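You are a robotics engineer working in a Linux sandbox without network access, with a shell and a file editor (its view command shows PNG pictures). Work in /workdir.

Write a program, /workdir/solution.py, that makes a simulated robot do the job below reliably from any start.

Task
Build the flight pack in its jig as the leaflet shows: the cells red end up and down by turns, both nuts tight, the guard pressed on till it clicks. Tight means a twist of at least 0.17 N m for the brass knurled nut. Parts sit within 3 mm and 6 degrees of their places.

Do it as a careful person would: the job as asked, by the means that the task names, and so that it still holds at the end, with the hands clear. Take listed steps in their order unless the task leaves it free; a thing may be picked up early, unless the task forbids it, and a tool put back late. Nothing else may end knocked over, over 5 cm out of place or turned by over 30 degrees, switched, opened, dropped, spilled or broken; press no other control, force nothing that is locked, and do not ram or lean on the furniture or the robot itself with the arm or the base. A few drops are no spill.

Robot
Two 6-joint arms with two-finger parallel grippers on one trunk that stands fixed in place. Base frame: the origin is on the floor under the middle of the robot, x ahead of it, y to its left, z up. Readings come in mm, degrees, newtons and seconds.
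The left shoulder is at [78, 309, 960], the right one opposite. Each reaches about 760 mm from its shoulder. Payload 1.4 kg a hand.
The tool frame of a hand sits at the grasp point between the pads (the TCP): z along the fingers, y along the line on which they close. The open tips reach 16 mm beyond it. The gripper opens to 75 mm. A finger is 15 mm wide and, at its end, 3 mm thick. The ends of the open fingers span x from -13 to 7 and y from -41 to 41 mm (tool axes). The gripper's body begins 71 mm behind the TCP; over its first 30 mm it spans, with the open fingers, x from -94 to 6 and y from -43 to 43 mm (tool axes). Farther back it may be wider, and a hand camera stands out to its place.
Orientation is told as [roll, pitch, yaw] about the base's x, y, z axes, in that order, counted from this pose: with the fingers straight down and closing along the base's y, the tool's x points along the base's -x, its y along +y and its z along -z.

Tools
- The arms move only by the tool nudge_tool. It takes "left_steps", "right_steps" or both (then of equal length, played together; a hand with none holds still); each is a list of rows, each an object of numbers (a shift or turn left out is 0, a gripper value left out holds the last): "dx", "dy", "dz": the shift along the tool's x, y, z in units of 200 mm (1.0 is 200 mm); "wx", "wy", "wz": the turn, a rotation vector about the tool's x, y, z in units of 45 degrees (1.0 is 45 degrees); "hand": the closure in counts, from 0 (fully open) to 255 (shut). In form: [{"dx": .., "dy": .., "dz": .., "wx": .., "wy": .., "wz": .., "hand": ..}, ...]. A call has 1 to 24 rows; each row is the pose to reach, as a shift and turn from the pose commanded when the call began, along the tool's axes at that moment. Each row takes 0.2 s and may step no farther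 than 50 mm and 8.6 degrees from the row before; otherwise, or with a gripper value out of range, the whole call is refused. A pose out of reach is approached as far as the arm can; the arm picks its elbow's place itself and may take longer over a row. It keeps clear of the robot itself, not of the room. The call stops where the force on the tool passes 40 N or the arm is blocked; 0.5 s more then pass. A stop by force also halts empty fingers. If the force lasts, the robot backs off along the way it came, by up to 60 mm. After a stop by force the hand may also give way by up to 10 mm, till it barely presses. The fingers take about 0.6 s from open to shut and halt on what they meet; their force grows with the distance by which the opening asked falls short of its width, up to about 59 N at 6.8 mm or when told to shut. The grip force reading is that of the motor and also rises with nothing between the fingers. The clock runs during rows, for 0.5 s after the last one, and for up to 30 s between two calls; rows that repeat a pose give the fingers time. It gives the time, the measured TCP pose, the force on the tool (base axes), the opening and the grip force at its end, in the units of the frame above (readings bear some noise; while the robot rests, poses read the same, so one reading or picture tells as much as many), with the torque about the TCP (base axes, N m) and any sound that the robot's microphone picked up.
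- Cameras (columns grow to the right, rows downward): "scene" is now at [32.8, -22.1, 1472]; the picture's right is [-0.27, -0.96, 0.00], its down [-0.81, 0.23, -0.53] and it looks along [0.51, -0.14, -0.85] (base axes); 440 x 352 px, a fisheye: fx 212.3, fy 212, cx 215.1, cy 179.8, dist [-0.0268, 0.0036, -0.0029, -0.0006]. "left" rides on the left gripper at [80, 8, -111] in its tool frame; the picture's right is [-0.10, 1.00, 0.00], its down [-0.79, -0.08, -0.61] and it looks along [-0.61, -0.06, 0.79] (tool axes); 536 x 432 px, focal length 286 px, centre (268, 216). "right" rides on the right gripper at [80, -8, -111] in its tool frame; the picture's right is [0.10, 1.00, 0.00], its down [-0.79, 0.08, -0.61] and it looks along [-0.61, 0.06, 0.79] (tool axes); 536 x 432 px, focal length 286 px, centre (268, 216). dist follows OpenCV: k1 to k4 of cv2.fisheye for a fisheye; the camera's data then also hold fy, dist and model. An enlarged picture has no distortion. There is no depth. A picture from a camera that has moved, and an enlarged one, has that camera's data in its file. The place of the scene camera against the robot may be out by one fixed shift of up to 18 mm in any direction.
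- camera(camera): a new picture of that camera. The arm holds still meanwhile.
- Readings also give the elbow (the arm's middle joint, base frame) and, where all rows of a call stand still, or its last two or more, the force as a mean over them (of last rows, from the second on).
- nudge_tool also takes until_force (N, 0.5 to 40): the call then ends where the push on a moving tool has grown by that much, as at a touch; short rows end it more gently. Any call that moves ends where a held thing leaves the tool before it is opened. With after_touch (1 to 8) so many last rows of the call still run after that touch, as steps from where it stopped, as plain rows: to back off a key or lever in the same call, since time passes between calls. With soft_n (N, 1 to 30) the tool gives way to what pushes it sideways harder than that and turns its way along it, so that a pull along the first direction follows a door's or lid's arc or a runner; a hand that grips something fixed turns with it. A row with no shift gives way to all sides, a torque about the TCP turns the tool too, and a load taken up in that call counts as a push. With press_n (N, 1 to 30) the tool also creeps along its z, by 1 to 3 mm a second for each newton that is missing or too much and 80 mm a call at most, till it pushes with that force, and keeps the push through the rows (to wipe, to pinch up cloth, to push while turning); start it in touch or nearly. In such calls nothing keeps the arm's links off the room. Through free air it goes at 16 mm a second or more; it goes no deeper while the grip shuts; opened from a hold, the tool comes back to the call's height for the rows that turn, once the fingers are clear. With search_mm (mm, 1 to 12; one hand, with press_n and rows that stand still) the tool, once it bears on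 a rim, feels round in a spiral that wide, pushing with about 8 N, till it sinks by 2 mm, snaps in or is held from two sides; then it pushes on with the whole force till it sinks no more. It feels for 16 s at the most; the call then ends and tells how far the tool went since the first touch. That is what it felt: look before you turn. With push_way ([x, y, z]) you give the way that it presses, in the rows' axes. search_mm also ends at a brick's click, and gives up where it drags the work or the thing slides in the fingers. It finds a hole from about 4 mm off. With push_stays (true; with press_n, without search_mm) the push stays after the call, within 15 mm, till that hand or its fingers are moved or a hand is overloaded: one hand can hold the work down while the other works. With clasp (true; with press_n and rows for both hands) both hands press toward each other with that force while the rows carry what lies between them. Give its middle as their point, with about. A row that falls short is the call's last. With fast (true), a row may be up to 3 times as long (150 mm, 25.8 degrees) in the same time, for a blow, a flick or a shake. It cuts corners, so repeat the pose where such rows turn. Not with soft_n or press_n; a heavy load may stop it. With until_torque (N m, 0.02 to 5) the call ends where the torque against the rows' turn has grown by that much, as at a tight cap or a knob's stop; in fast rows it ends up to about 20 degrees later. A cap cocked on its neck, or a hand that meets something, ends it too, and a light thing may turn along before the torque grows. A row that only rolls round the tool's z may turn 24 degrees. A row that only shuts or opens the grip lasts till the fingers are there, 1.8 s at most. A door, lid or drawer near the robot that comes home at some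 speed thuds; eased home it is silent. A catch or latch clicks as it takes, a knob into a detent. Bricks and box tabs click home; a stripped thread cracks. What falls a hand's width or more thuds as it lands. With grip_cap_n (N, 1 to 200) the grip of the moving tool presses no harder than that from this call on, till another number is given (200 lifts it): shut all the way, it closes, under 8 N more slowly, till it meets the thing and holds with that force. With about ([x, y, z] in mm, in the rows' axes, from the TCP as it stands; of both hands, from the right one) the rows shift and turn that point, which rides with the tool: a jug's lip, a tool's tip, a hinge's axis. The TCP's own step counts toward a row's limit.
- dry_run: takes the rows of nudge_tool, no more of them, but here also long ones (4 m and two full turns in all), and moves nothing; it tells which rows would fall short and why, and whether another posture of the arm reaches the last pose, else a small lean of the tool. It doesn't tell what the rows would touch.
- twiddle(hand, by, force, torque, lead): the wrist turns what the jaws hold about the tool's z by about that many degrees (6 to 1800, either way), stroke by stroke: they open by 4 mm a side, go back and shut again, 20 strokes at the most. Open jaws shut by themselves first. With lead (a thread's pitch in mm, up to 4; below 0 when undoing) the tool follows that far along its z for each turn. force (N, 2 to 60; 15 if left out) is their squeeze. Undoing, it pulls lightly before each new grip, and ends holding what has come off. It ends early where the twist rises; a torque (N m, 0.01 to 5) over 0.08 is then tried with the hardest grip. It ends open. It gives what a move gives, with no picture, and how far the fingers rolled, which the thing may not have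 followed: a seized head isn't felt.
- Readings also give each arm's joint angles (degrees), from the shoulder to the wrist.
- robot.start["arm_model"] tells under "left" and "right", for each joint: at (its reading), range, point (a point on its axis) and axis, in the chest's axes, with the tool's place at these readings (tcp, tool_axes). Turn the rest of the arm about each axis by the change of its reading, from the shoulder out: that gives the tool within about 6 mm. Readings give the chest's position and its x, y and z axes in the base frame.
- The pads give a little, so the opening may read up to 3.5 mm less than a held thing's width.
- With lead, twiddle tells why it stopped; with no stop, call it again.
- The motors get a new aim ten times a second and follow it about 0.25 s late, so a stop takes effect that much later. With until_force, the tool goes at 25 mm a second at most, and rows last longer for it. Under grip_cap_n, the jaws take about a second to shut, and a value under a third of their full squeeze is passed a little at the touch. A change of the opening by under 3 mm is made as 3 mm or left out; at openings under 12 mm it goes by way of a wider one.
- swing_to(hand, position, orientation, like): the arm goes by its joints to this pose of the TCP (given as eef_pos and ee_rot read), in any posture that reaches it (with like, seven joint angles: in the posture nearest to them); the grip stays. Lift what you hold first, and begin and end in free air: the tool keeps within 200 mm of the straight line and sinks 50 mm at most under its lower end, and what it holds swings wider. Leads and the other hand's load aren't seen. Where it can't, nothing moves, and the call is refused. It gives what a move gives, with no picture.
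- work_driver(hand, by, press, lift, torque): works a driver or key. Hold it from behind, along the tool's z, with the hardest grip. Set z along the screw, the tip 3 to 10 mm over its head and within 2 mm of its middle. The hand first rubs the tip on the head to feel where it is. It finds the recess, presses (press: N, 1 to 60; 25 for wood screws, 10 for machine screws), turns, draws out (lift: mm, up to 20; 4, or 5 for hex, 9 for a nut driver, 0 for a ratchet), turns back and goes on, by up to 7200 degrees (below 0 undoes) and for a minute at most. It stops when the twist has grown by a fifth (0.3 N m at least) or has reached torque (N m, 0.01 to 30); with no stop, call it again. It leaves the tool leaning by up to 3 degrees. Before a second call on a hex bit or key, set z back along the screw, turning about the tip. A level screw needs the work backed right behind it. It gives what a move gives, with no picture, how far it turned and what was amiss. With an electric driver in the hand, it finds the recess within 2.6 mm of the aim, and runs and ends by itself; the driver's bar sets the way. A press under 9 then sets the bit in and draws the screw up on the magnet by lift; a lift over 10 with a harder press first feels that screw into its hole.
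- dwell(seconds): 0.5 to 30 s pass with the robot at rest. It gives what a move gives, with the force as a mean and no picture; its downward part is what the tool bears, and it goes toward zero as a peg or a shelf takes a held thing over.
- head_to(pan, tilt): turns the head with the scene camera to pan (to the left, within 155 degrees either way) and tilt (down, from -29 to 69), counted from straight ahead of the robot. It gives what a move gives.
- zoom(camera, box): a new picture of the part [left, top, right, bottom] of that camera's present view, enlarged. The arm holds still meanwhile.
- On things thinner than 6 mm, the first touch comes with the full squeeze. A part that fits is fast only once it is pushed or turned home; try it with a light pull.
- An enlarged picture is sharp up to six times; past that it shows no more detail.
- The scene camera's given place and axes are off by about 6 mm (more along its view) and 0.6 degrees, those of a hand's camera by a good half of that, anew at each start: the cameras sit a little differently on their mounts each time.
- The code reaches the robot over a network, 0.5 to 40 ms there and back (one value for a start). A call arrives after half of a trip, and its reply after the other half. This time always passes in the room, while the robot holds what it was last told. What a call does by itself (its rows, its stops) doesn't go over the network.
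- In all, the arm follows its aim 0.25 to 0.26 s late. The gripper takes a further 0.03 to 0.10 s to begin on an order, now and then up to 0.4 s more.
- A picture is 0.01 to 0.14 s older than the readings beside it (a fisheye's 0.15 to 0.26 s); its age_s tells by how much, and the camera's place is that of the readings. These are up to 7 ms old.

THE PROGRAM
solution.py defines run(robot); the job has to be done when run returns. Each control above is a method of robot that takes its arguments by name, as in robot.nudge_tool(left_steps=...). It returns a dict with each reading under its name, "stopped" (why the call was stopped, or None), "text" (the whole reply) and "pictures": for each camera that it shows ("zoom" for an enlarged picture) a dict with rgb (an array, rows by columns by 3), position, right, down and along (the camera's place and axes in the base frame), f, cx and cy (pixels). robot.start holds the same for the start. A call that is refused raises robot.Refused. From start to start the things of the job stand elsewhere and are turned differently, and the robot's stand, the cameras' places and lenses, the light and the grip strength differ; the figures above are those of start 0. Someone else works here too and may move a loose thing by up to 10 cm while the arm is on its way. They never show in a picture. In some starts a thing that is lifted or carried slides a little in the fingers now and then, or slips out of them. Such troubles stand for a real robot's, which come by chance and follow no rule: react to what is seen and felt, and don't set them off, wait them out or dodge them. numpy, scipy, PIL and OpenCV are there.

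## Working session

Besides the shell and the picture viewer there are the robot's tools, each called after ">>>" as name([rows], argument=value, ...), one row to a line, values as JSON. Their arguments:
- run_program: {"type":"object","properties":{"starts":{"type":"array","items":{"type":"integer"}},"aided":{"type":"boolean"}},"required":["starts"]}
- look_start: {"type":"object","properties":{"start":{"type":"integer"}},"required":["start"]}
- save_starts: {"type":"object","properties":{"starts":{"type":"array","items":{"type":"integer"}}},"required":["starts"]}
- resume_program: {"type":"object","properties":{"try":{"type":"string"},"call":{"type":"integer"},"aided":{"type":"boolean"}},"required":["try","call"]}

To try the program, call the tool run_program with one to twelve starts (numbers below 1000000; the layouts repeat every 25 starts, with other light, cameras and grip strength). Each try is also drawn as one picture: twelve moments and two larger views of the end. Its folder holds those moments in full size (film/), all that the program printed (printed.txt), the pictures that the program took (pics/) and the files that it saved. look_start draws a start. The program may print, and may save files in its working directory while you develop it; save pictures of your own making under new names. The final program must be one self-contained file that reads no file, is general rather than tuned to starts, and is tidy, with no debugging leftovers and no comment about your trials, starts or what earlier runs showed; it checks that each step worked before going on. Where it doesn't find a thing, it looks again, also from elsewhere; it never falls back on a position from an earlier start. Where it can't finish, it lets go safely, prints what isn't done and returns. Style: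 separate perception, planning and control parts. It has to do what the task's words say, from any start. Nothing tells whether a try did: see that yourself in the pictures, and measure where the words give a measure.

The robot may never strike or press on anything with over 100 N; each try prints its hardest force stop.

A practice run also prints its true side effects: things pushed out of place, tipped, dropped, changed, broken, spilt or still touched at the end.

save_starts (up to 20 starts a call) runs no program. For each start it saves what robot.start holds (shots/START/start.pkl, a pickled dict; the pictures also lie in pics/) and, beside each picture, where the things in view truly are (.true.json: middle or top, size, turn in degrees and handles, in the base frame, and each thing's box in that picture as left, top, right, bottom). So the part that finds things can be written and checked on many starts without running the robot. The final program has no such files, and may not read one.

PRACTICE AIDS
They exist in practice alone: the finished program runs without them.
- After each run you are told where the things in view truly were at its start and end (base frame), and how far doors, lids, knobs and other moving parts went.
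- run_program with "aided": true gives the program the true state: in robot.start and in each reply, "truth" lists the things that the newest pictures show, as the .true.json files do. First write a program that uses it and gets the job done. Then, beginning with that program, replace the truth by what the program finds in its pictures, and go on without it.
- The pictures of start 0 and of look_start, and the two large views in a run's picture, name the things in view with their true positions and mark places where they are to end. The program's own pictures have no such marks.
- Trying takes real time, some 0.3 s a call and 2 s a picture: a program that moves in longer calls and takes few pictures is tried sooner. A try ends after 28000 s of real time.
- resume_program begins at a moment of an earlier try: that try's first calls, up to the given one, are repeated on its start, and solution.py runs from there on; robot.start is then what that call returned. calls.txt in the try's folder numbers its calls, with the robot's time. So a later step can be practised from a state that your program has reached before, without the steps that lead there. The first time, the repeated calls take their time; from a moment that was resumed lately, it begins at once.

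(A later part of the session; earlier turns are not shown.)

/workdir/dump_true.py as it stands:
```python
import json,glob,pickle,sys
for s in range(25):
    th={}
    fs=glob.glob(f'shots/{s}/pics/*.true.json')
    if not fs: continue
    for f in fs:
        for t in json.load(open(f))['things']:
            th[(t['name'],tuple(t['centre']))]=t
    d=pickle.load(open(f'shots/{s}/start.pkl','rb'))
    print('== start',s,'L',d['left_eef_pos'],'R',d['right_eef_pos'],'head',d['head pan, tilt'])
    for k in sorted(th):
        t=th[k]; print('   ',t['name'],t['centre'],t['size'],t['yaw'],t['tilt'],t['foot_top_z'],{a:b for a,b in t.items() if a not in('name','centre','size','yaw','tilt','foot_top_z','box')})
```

```bash
cd /workdir; cat > kin.py <<'EOF'
import numpy as np, pickle
from scipy.spatial.transform import Rotation as Rot
R0=np.diag([-1.,1,-1])
def rpy2R(r): return Rot.from_euler('xyz',r,degrees=True).as_matrix()@R0
def R2rpy(R): return Rot.from_matrix(R@R0).as_euler('xyz',degrees=True)
IDX=[0,1,3,4,5,6]
class Arm:
    def __init__(s,start,hand):
        m=start['arm_model'][hand]
        C=np.array(start['chest axes']).T; c=np.array(start['chest position'])
        s.q0=np.radians(np.array(m['at'])[IDX]); s.lim=np.radians(np.array(m['range'])[IDX])
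        s.pt=np.array(m['point'])[IDX]@C.T+c; s.ax=np.array(m['axis'])[IDX]@C.T
        s.ax/=np.linalg.norm(s.ax,axis=1)[:,None]
        s.p0=C@np.array(m['tcp'])+c; U,_,V=np.linalg.svd(C@np.array(m['tool_axes']).T); s.R0=U@V
    def fk(s,q,full=False):
        R=np.eye(3); t=np.zeros(3); P=[];A=[]
        for i in range(6):
            P.append(R@s.pt[i]+t); A.append(R@s.ax[i])
            Ri=Rot.from_rotvec(s.ax[i]*(q[i]-s.q0[i])).as_matrix()
            t=t+R@(s.pt[i]-Ri@s.pt[i]); R=R@Ri
        p=R@s.p0+t; Rt=R@s.R0
        if full: return p,Rt,np.array(P),np.array(A)
        return p,Rt
    def jac(s,q):
        p,R,P,A=s.fk(q,True)
        return p,R,np.vstack([np.cross(A,p-P).T,A.T])
    def ik(s,p,R,q=None,it=60):
        q=s.q0.copy() if q is None else q.copy()
        for k in range(it):
            pc,Rc,J=s.jac(q)
            e=np.r_[p-pc,200*Rot.from_matrix(R@Rc.T).as_rotvec()]
            if np.linalg.norm(e)<0.05: break
            J=J.copy(); J[3:]*=200
            dq=np.linalg.solve(J.T@J+25*np.eye(6),J.T@e)
            dq*=min(1,0.4/np.abs(dq).max())
            q=np.clip(q+dq,s.lim[:,0],s.lim[:,1])
        return q,np.linalg.norm(e)
if __name__=='__main__':
    np.set_printoptions(precision=1,suppress=True,linewidth=200)
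    d=pickle.load(open('shots/0/start.pkl','rb'))
    for h in('left','right'):
        a=Arm(d,h)
        p,R,P,A=a.fk(np.radians([0,0,90,90,90,0]),True)
        print(h,p,R2rpy(R));print(P);print(A)
    a=Arm(d,'right')
    for pitch in(0,-20,-40):
      print('pitch',pitch)
      for z in(750,800,850,900,950,1000,1050):
        ok=[r for r in range(100,900,10) if a.ik(np.array([60+r,-300,z]),rpy2R([0,pitch,0]))[1]<1]
        print(z,(min(ok),max(ok)) if ok else None)
EOF
python3 kin.py; python3 dump_true.py | tail -n +150 | grep -v lithium | sed 's/{}//; s/\[168.0, 27.0, [0-9.]*\]//; s/\.0//g'
```

```text
left [ 281.   300.1 1043.6] [ 0. -0.  0.]
[[  60.   300.   919. ]
 [  79.9  300.   959.9]
 [  80.   300.  1223.9]
 [ 325.   300.2 1284. ]
 [ 364.5  300.2 1210. ]
 [ 325.   300.1 1174.6]]
[[ 0.  0. -1.]
 [-0.  1.  0.]
 [-0.  1.  0.]
 [-0.  1.  0.]
 [ 1.  0.  0.]
 [-0. -0.  1.]]
right [ 281.2 -299.9 1043.6] [-0. -0.  0.]
[[  60.2 -300.   919. ]
 [  80.2 -300.   959.9]
 [  80.2 -299.9 1223.9]
 [ 325.3 -299.9 1283.9]
 [ 364.7 -299.8 1209.9]
 [ 325.2 -299.9 1174.6]]
[[ 0.  0.  1.]
 [-0.  1.  0.]
 [-0.  1. -0.]
 [-0.  1. -0.]
 [-1. -0. -0.]
 [-0. -0. -1.]]
pitch 0
750 (100, 490)
800 (100, 480)
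850 (100, 470)
900 (100, 450)
950 (100, 410)
1000 (100, 350)
1050 None
pitch -20
750 (140, 570)
800 (100, 570)
850 (100, 560)
900 (100, 540)
950 (100, 520)
1000 (100, 490)
1050 (100, 450)
pitch -40
750 (230, 650)
800 (210, 650)
850 (120, 640)
900 (100, 630)
950 (100, 610)
1000 (100, 590)
1050 (100, 560)
    blue pack cover [617, -143, 745]  -57 0 [740, 750] 
    brass knurled nut [347, 268, 746] [23, 23, 13] 51 0 [740, 753] 
    brass knurled nut [435, 219, 746] [23, 23, 13] -67 0 [740, 753] 
    cell shell [362, 33, 786]  -102 0 [740, 833] 
    green contact board [582, -182, 758]  -163 3 [744, 772] 
    orange spacer frame [420, -134, 745]  -90 0 [740, 750] 
    red connector guard [528, 459, 747] [21, 14, 14] 144 0 [740, 754] 
== start 12 L [275.7, 442.9, 991] R [281.7, -177.4, 994.5] head [-9.1, 41]
    blue pack cover [583, -411, 745]  15 0 [740, 750] 
    brass knurled nut [386, 144, 746] [23, 23, 13] -94 0 [740, 753] 
    brass knurled nut [407, 96, 746] [23, 23, 13] -24 0 [740, 753] 
    cell shell [439, -305, 786]  -73 0 [740, 833] 
    orange spacer frame [404, -75, 745]  111 0 [740, 750] 
    red connector guard [388, 232, 747] [21, 14, 14] 102 0 [740, 754] 
== start 13 L [317.3, 530.9, 956.9] R [267.3, -457.5, 953.3] head [-7.3, 35]
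    blue pack cover [663, -318, 745]  56 0 [740, 750] 
    cell shell [445, -193, 786]  -86 0 [740, 833] 
    green contact board [625, -293, 758]  0 3 [744, 772] 
    orange spacer frame [520, -272, 745]  -87 0 [740, 750] 
    red connector guard [550, 305, 747] [21, 14, 14] -94 0 [740, 754] 
== start 14 L [318, 529.9, 959.5] R [266.6, -457.2, 998.9] head [4.1, 34.7]
    blue pack cover [607, -278, 745]  -100 0 [740, 750] 
    cell shell [444, -327, 786]  -66 0 [740, 833] 
    green contact board [624, -347, 759]  -27 6 [740, 777] 
    orange spacer frame [468, -144, 745]  -65 0 [740, 750] 
    red connector guard [475, 373, 747] [21, 14, 14] -122 0 [740, 754] 
== start 15 L [293.1, 557.4, 957.6] R [322, -81.4, 956.4] head [-0.1, 56.4]
    blue pack cover [678, -195, 745]  -39 0 [740, 750] 
    brass knurled nut [414, 256, 746] [23, 23, 13] -157 0 [740, 753] 
    brass knurled nut [432, 31, 746] [23, 23, 13] -71 0 [740, 753] 
    cell shell [436, -235, 786]  -95 0 [740, 833] 
    green contact board [510, -317, 758]  46 6 [740, 775] 
    orange spacer frame [502, -188, 745]  -91 0 [740, 750] 
    red connector guard [437, 338, 747] [21, 14, 14] 14 0 [740, 754] 
== start 16 L [308.2, 244.8, 1016.5] R [268.1, 7.9, 957.2] head [24, 66]
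    blue pack cover [597, -164, 745]  -33 0 [740, 750] 
    brass knurled nut [341, 372, 746] [23, 23, 13] -67 0 [740, 753] 
    brass knurled nut [383, 279, 746] [23, 23, 13] -89 0 [740, 753] 
    cell shell [377, 170, 786]  -60 0 [740, 833] 
    green contact board [433, -47, 755]  -175 4 [740, 771] 
    orange spacer frame [378, -103, 745]  134 0 [740, 750] 
    red connector guard [375, 336, 747] [21, 14, 14] -14 0 [740, 754] 
== start 17 L [344.8, 295.7, 955.3] R [299.1, -401, 973.2] head [4.4, 53.4]
    blue pack cover [605, -164, 745]  143 0 [740, 750] 
    brass knurled nut [346, 372, 746] [23, 23, 13] -62 0 [740, 753] 
    brass knurled nut [397, 184, 746] [23, 23, 13] -90 0 [740, 753] 
    cell shell [387, -174, 786]  -87 0 [740, 833] 
    flight pack leaflet [739, 106, 885] [420, 136, 290] -90 0 [740, 1030] 
    green contact board [484, -45, 764]  90 1 [754, 775] 
    orange spacer frame [420, -134, 745]  -90 0 [740, 750] 
    red connector guard [340, 425, 747] [21, 14, 14] -170 0 [740, 754] 
== start 18 L [257, 470.3, 953.7] R [258.4, -79.8, 982.3] head [-9.6, 54.9]
    blue pack cover [623, -257, 745]  -68 0 [740, 750] 
    brass knurled nut [406, 74, 746] [23, 23, 13] -126 0 [740, 753] 
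    brass knurled nut [451, 190, 746] [23, 23, 13] -106 0 [740, 753] 
    cell shell [424, -251, 786]  -96 0 [740, 833] 
    orange spacer frame [490, -279, 745]  -94 0 [740, 750] 
    red connector guard [452, 295, 747] [21, 14, 14] -116 0 [740, 754] 
== start 19 L [284.9, 564.2, 957.7] R [260, -73.3, 1012.2] head [24.2, 65.8]
    blue pack cover [606, -280, 745]  71 0 [740, 750] 
    brass knurled nut [405, 146, 746] [23, 23, 13] -162 0 [740, 753] 
    brass knurled nut [410, 294, 746] [23, 23, 13] -71 0 [740, 753] 
    cell shell [403, 4, 786]  -122 0 [740, 833] 
    green contact board [477, -119, 762]  18 6 [748, 776] 
    orange spacer frame [440, -184, 745]  -117 0 [740, 750] 
    red connector guard [467, 378, 747] [21, 14, 14] 76 0 [740, 754] 
```

```bash
cd /workdir; cat > solution.py <<'EOF'
import numpy as np
def run(robot):
    r=robot.swing_to(hand='right',position=[230,-520,980],orientation=[0,0,-40])
    print(r['text'])
    r=robot.head_to(pan=0,tilt=50)
    print(r.keys(), r.get('pictures',{}).keys())
    r=robot.camera(camera='scene')
    r=robot.zoom(camera='scene',box=[150,70,320,210])
    print(r['text'])
    print({k:(v if k!='rgb' else v.shape) for k,v in r['pictures']['zoom'].items()})
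    r=robot.zoom(camera='scene',box=[170,90,243,150])
    r=robot.zoom(camera='scene',box=[220,90,293,150])
    r=robot.swing_to(hand='right',position=[500,-100,960],orientation=[0,-40,10])
    print(r['text'])
    r=robot.camera(camera='right')
    r=robot.zoom(camera='right',box=[130,40,400,260])
EOF
```

```text
(no output)
```

>>> run_program(starts=[0])

```text
start 0: the program ran to its end; ended at 4 s after 9 calls; force stops 0; side effects: none; picture: runs/004_start0/film.png
truly, at the start (base frame, mm): cell shell middle [411.0, -316.0, 786.0], turned 96.0 degrees; lithium cell middle [513.0, 129.0, 776.0], turned -90.0 degrees; lithium cell middle [513.0, 181.0, 776.0], turned -90.0 degrees; lithium cell middle [569.0, 77.0, 776.0], turned -90.0 degrees; lithium cell middle [569.0, 181.0, 776.0], turned -90.0 degrees; lithium cell middle [513.0, 77.0, 776.0], turned -90.0 degrees; lithium cell middle [569.0, 129.0, 776.0], turned -90.0 degrees; orange spacer frame middle [402.0, -46.0, 745.0], turned -87.0 degrees; green contact board middle [487.0, -206.0, 750.0], turned 141.0 degrees; blue pack cover middle [651.0, -376.0, 745.0], turned 93.0 degrees; brass knurled nut middle [447.0, 56.0, 746.0], turned -110.0 degrees; brass knurled nut middle [448.0, 130.0, 746.0], turned -80.0 degrees; red connector guard middle [413.0, 94.0, 747.0], turned 115.0 degrees
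truly, at the end (base frame, mm): cell shell middle [411.0, -316.0, 786.0], turned 96.0 degrees; lithium cell middle [513.0, 129.0, 776.0], turned -90.0 degrees; lithium cell middle [513.0, 181.0, 776.0], turned -90.0 degrees; lithium cell middle [569.0, 77.0, 776.0], turned -90.0 degrees; lithium cell middle [569.0, 181.0, 776.0], turned -90.0 degrees; lithium cell middle [513.0, 77.0, 776.0], turned -90.0 degrees; lithium cell middle [569.0, 129.0, 776.0], turned -90.0 degrees; orange spacer frame middle [402.0, -46.0, 745.0], turned -87.0 degrees; green contact board middle [487.0, -206.0, 750.0], turned 141.0 degrees; blue pack cover middle [651.0, -376.0, 745.0], turned 93.0 degrees; brass knurled nut middle [447.0, 56.0, 746.0], turned -110.0 degrees; brass knurled nut middle [448.0, 130.0, 746.0], turned -80.0 degrees; red connector guard middle [413.0, 94.0, 747.0], turned 115.0 degrees; flight pack leaflet middle [788.0, -90.0, 885.0], turned -88.0 degrees
time_s: 1.6
left_eef_pos: [284.0, 429.8, 955.2]
left_ee_rot: [0.0, 1.2, 0.7]
left_contact_force: [-0.1, 0.9, 0.1]
left_ft_torque: [0.0, 0.05, 0.01]
left_width: 75.1
left_grasp_force: 0.1
left_joint angles: [-25.7, 6.8, 0.0, 103.2, 71.0, 90.5, -25.0]
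left_elbow: [106.0, 322.1, 1221.9]
right_eef_pos: [230.7, -520.2, 987.1]
right_ee_rot: [-0.5, -0.9, -41.1]
right_contact_force: [-0.1, 0.4, 1.2]
right_ft_torque: [0.01, 0.02, 0.01]
right_width: 75.1
right_grasp_force: 0.1
right_joint angles: [-50.5, 10.0, 0.0, 91.9, 77.1, 90.3, -9.4]
right_elbow: [101.9, -350.9, 1220.0]
chest position: [0.1, 0.0, 959.9]
chest axes: [[1.0, -0.0001, 0.0], [0.0001, 1.0, 0.0], [0.0, 0.0, 1.0]]
head pan, tilt: [-15.7, 57.8]
dict_keys(['stopped', 'text', 'time_s', 'left_eef_pos', 'left_ee_rot', 'left_contact_force', 'left_ft_torque', 'left_width', 'left_grasp_force', 'left_joint angles', 'left_elbow', 'right_eef_pos', 'right_ee_rot', 'right_contact_force', 'right_ft_torque', 'right_width', 'right_grasp_force', 'right_joint angles', 'right_elbow', 'chest position', 'chest axes', 'head pan, tilt', 'pictures']) dict_keys([])
2.14 times; it has an f, cx and cy of its own
{'position': array([4.6200e+01, 1.0000e-01, 1.4837e+03]), 'right': array([ 0.001, -1.   ,  0.   ]), 'down': array([-7.667e-01, -7.000e-04, -6.420e-01]), 'along': array([ 6.420e-01,  6.000e-04, -7.667e-01]), 'f': 455.1, 'cx': 161.1, 'cy': 329.9, 'age_s': 0.239, 'rgb': (440, 440, 3)}
time_s: 4.4
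left_eef_pos: [283.8, 430.1, 955.2]
left_ee_rot: [0.0, 1.2, 0.8]
left_contact_force: [0.1, 0.3, 0.1]
left_ft_torque: [0.02, 0.0, 0.02]
left_width: 75.1
left_grasp_force: 0.0
left_joint angles: [-25.7, 6.8, 0.0, 103.2, 71.0, 90.5, -25.0]
left_elbow: [106.0, 322.1, 1221.9]
right_eef_pos: [488.7, -98.2, 959.1]
right_ee_rot: [0.0, -38.3, 12.0]
right_contact_force: [-1.9, -1.1, -0.1]
right_ft_torque: [-0.01, 0.07, 0.03]
right_width: 75.1
right_grasp_force: 0.0
right_joint angles: [27.4, 20.5, 0.0, 90.5, 31.7, 99.5, 12.2]
right_elbow: [159.8, -247.9, 1207.0]
chest position: [0.1, 0.0, 959.9]
chest axes: [[1.0, 0.0001, 0.0], [-0.0001, 1.0, 0.0], [0.0, 0.0, 1.0]]
head pan, tilt: [0.1, 50.1]
```

```bash
cd /workdir; ls -R runs/004_start0; cat runs/004_start0/calls.txt; cat > mont.py <<'EOF'
import sys,cv2,numpy as np
def mont(files,out,cols=3,scale=1.0):
    ims=[cv2.imread(f) if isinstance(f,str) else f for f in files]
    ims=[cv2.resize(i,None,fx=scale,fy=scale,interpolation=cv2.INTER_CUBIC if scale>1 else cv2.INTER_AREA) for i in ims]
    h=max(i.shape[0] for i in ims); w=max(i.shape[1] for i in ims)
    rows=(len(ims)+cols-1)//cols
    M=np.zeros((rows*h,cols*w,3),np.uint8)
    for k,i in enumerate(ims):
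        y,x=k//cols*h,k%cols*w
        M[y:y+i.shape[0],x:x+i.shape[1]]=i
        if isinstance(files[k],str): cv2.putText(M,files[k].split('/')[-1][:-4],(x+3,y+12),0,0.4,(0,255,255),1)
    cv2.imwrite(out,M)
if __name__=='__main__':
    mont(sys.argv[4:],sys.argv[1],int(sys.argv[2]),float(sys.argv[3]))
EOF
python3 mont.py /tmp/m.png 3 1.0 runs/004_start0/pics/00[1-9]*.png
```

```text
runs/004_start0:
calls.txt
film
film.png
pics
printed.txt
solution.py

runs/004_start0/film:
00_0s.png
01_0s.png
02_0s.png
03_3s.png
04_3s.png
05_3s.png
06_3s.png
07_3s.png
08_3s.png
09_4s.png
10_4s.png
11_4s.png

runs/004_start0/pics:
000_left.json
000_left.png
000_right.json
000_right.png
000_scene.json
000_scene.png
003_scene.json
003_scene.png
004_zoom.json
004_zoom.png
005_zoom.json
005_zoom.png
006_zoom.json
006_zoom.png
008_right.json
008_right.png
009_zoom.json
009_zoom.png
1 1.6 s swing_to
2 2.8 s head_to
3 2.8 s camera
4 2.8 s zoom
5 2.8 s zoom
6 2.8 s zoom
7 4.4 s swing_to
8 4.4 s camera
9 4.5 s zoom
```

View /tmp/m.png

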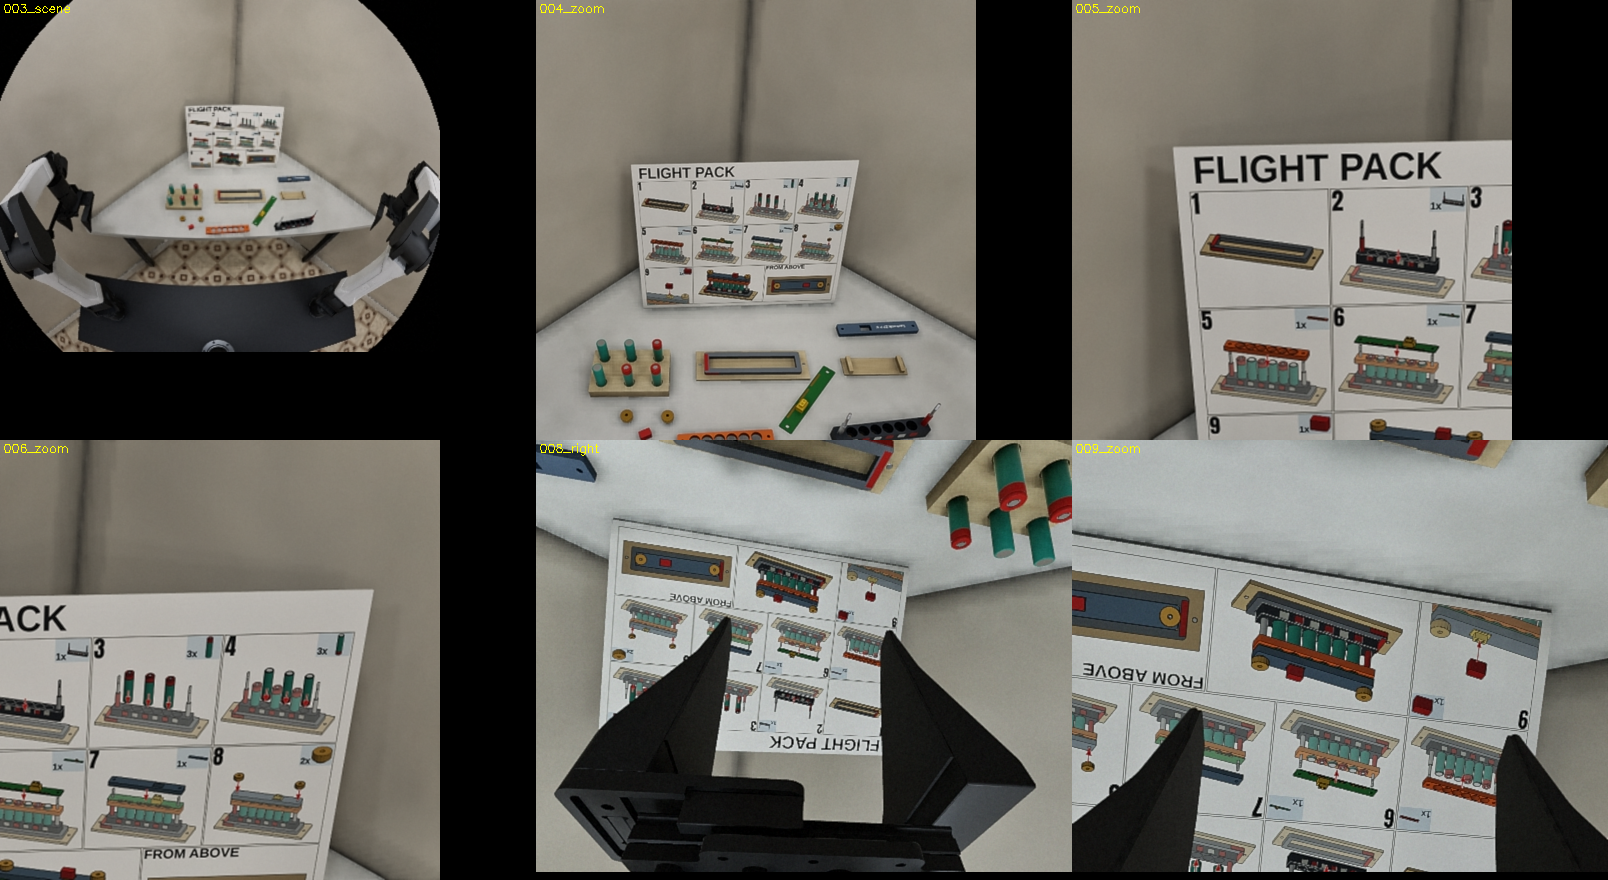

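View /workdir/runs/004_start0/film.png

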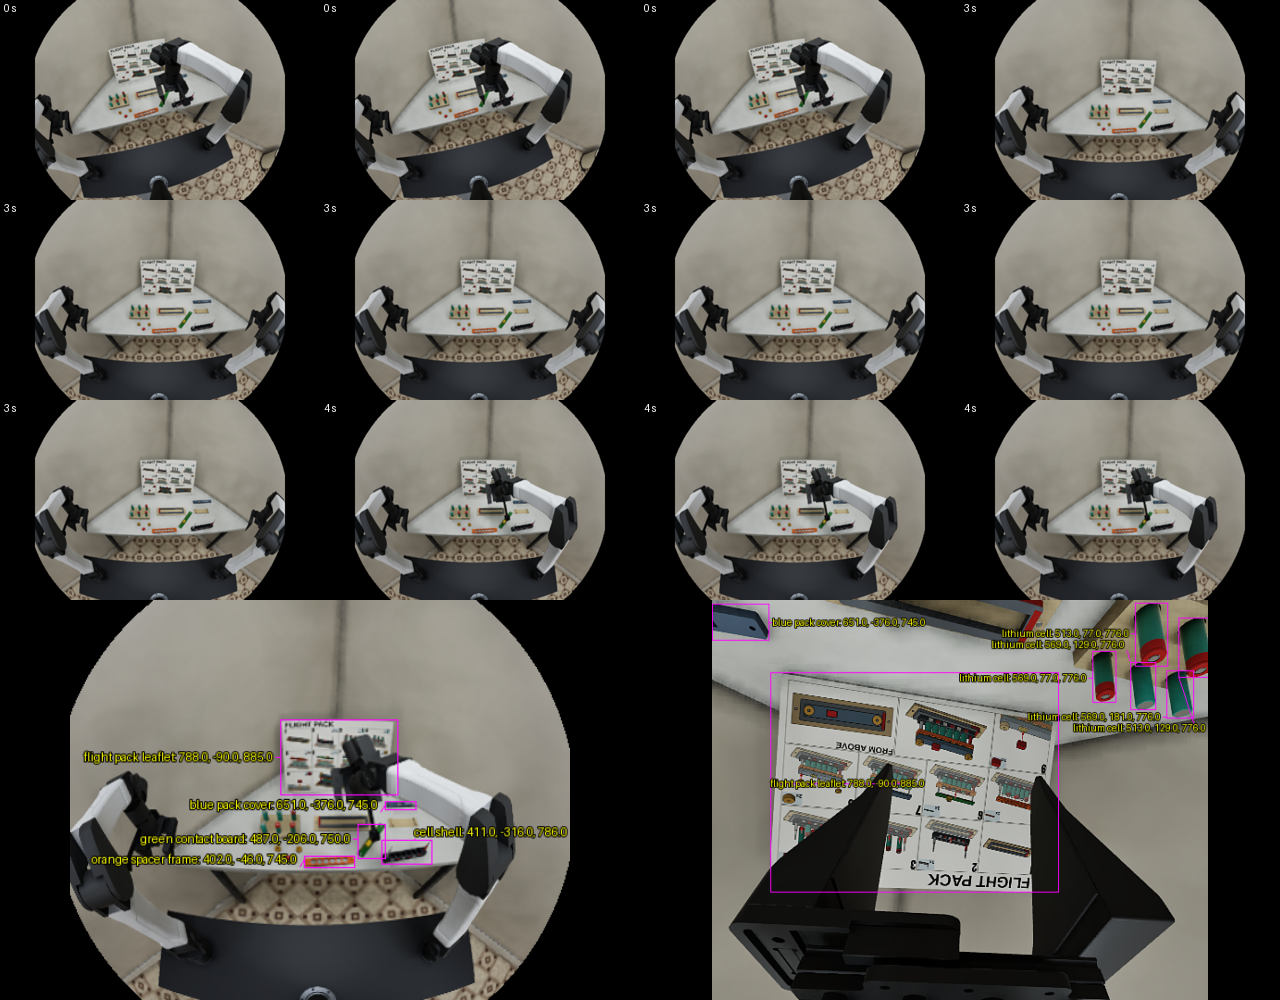

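```bash
cd /workdir; cat > solution.py <<'EOF'
import numpy as np, cv2
def proj(p,X):
    d=np.array(X)-p['position']; z=d@p['along']
    return np.array([p['cx']+p['f']*(d@p['right'])/z,p['cy']+p['f']*(d@p['down'])/z])
def zoom_at(robot,cam,p,X,size,name):
    u=proj(p,X); z=(np.array(X)-p['position'])@p['along']; h=max(size/2*p['f']/z,20)
    b=[max(0,u[0]-h),max(0,u[1]-h),min(536,u[0]+h),min(432,u[1]+h)]
    try:
        r=robot.zoom(camera=cam,box=[int(v) for v in b])
    except robot.Refused as e:
        print(name,e); return
    cv2.imwrite(name+'.png',r['pictures']['zoom']['rgb'][::-1,::-1,::-1])
def run(robot):
    for i,(z,pit) in enumerate([(1060,-62),(1000,-58),(940,-52)]):
        r=robot.swing_to(hand='right',position=[560,-100,z+30],orientation=[0,pit,0])
        p=robot.camera(camera='right')['pictures']['right']
        zz=[960,870,785][i]; xx=788+(zz-885)*0.45
        for j in range(4):
            zoom_at(robot,'right',p,[xx,-90+150-j*100,zz],135,f'leaf{i}{j}')
EOF
```

```text
(no output)
```

>>> run_program(starts=[0])

```text
start 0: the program ran to its end; ended at 3 s after 18 calls; force stops 0; side effects: none; picture: runs/005_start0/film.png
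truly, at the start (base frame, mm): cell shell middle [411.0, -316.0, 786.0], turned 96.0 degrees; lithium cell middle [513.0, 129.0, 776.0], turned -90.0 degrees; lithium cell middle [513.0, 181.0, 776.0], turned -90.0 degrees; lithium cell middle [569.0, 77.0, 776.0], turned -90.0 degrees; lithium cell middle [569.0, 181.0, 776.0], turned -90.0 degrees; lithium cell middle [513.0, 77.0, 776.0], turned -90.0 degrees; lithium cell middle [569.0, 129.0, 776.0], turned -90.0 degrees; orange spacer frame middle [402.0, -46.0, 745.0], turned -87.0 degrees; green contact board middle [487.0, -206.0, 750.0], turned 141.0 degrees; blue pack cover middle [651.0, -376.0, 745.0], turned 93.0 degrees; brass knurled nut middle [447.0, 56.0, 746.0], turned -110.0 degrees; brass knurled nut middle [448.0, 130.0, 746.0], turned -80.0 degrees; red connector guard middle [413.0, 94.0, 747.0], turned 115.0 degrees
truly, at the end (base frame, mm): cell shell middle [411.0, -316.0, 786.0], turned 96.0 degrees; lithium cell middle [513.0, 129.0, 776.0], turned -90.0 degrees; lithium cell middle [513.0, 181.0, 776.0], turned -90.0 degrees; lithium cell middle [569.0, 77.0, 776.0], turned -90.0 degrees; lithium cell middle [569.0, 181.0, 776.0], turned -90.0 degrees; lithium cell middle [513.0, 77.0, 776.0], turned -90.0 degrees; lithium cell middle [569.0, 129.0, 776.0], turned -90.0 degrees; orange spacer frame middle [402.0, -46.0, 745.0], turned -87.0 degrees; green contact board middle [487.0, -206.0, 750.0], turned 141.0 degrees; blue pack cover middle [651.0, -376.0, 745.0], turned 93.0 degrees; brass knurled nut middle [447.0, 56.0, 746.0], turned -110.0 degrees; brass knurled nut middle [448.0, 130.0, 746.0], turned -80.0 degrees; red connector guard middle [413.0, 94.0, 747.0],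 turned 115.0 degrees; flight pack leaflet middle [788.0, -90.0, 885.0], turned -88.0 degrees
```

```bash
cd /workdir; ls runs/005_start0; python3 mont.py /tmp/m.png 4 0.85 runs/005_start0/leaf*.png
```

```text
calls.txt
film
film.png
leaf00.png
leaf01.png
leaf02.png
leaf03.png
leaf10.png
leaf11.png
leaf12.png
leaf13.png
leaf20.png
leaf21.png
leaf22.png
leaf23.png
pics
printed.txt
solution.py
```

View /tmp/m.png

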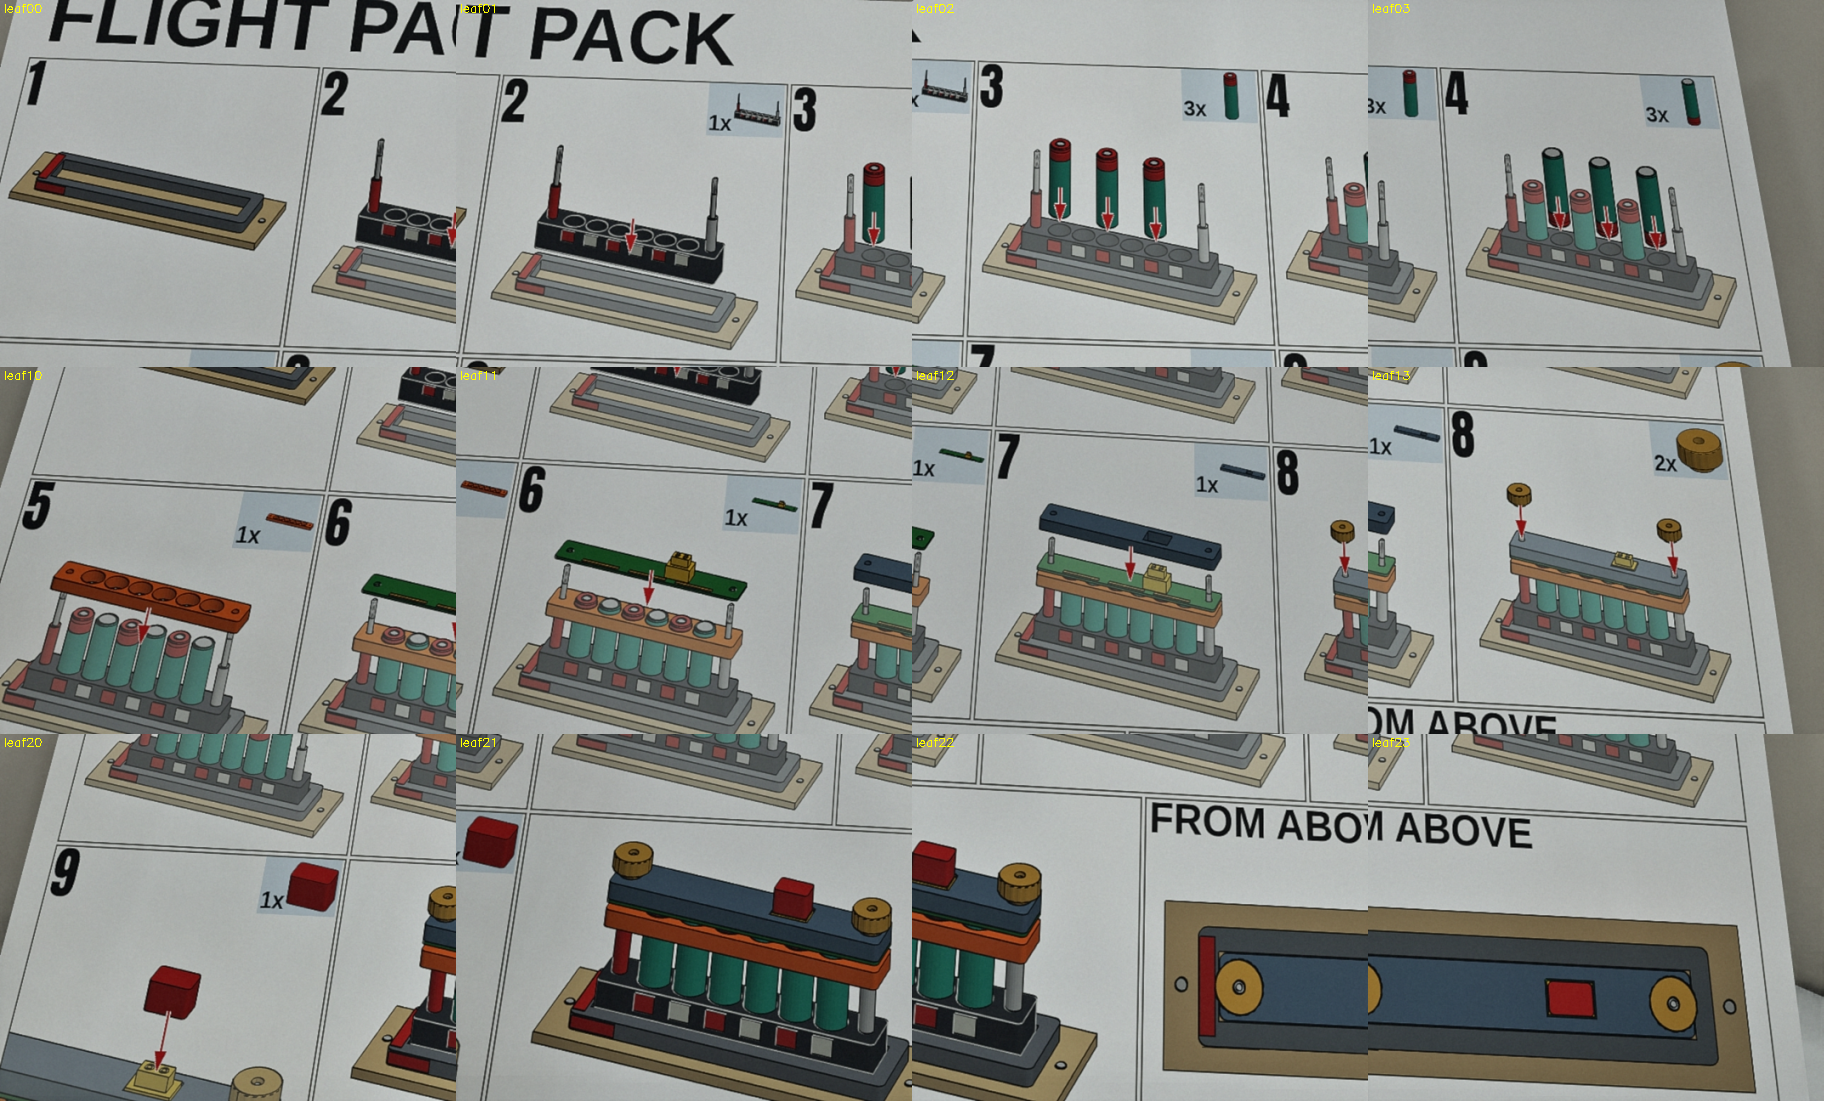

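```bash
cd /workdir
cat > solution.py <<'EOF'
import numpy as np, pickle
def run(robot):
    out=[]
    robot.swing_to(hand='right',position=[200,-480,980],orientation=[0,0,-45])
    robot.swing_to(hand='left',position=[200,480,980],orientation=[0,0,45])
    robot.head_to(pan=0,tilt=58)
    out.append(robot.camera(camera='scene')['pictures']['scene'])
    for b in ([95,125,195,225],[170,125,270,225],[245,125,345,225]):
        out.append(robot.zoom(camera='scene',box=b)['pictures']['zoom'])
    pickle.dump(out,open('survey.pkl','wb'))
EOF
```

```text
(no output)
```

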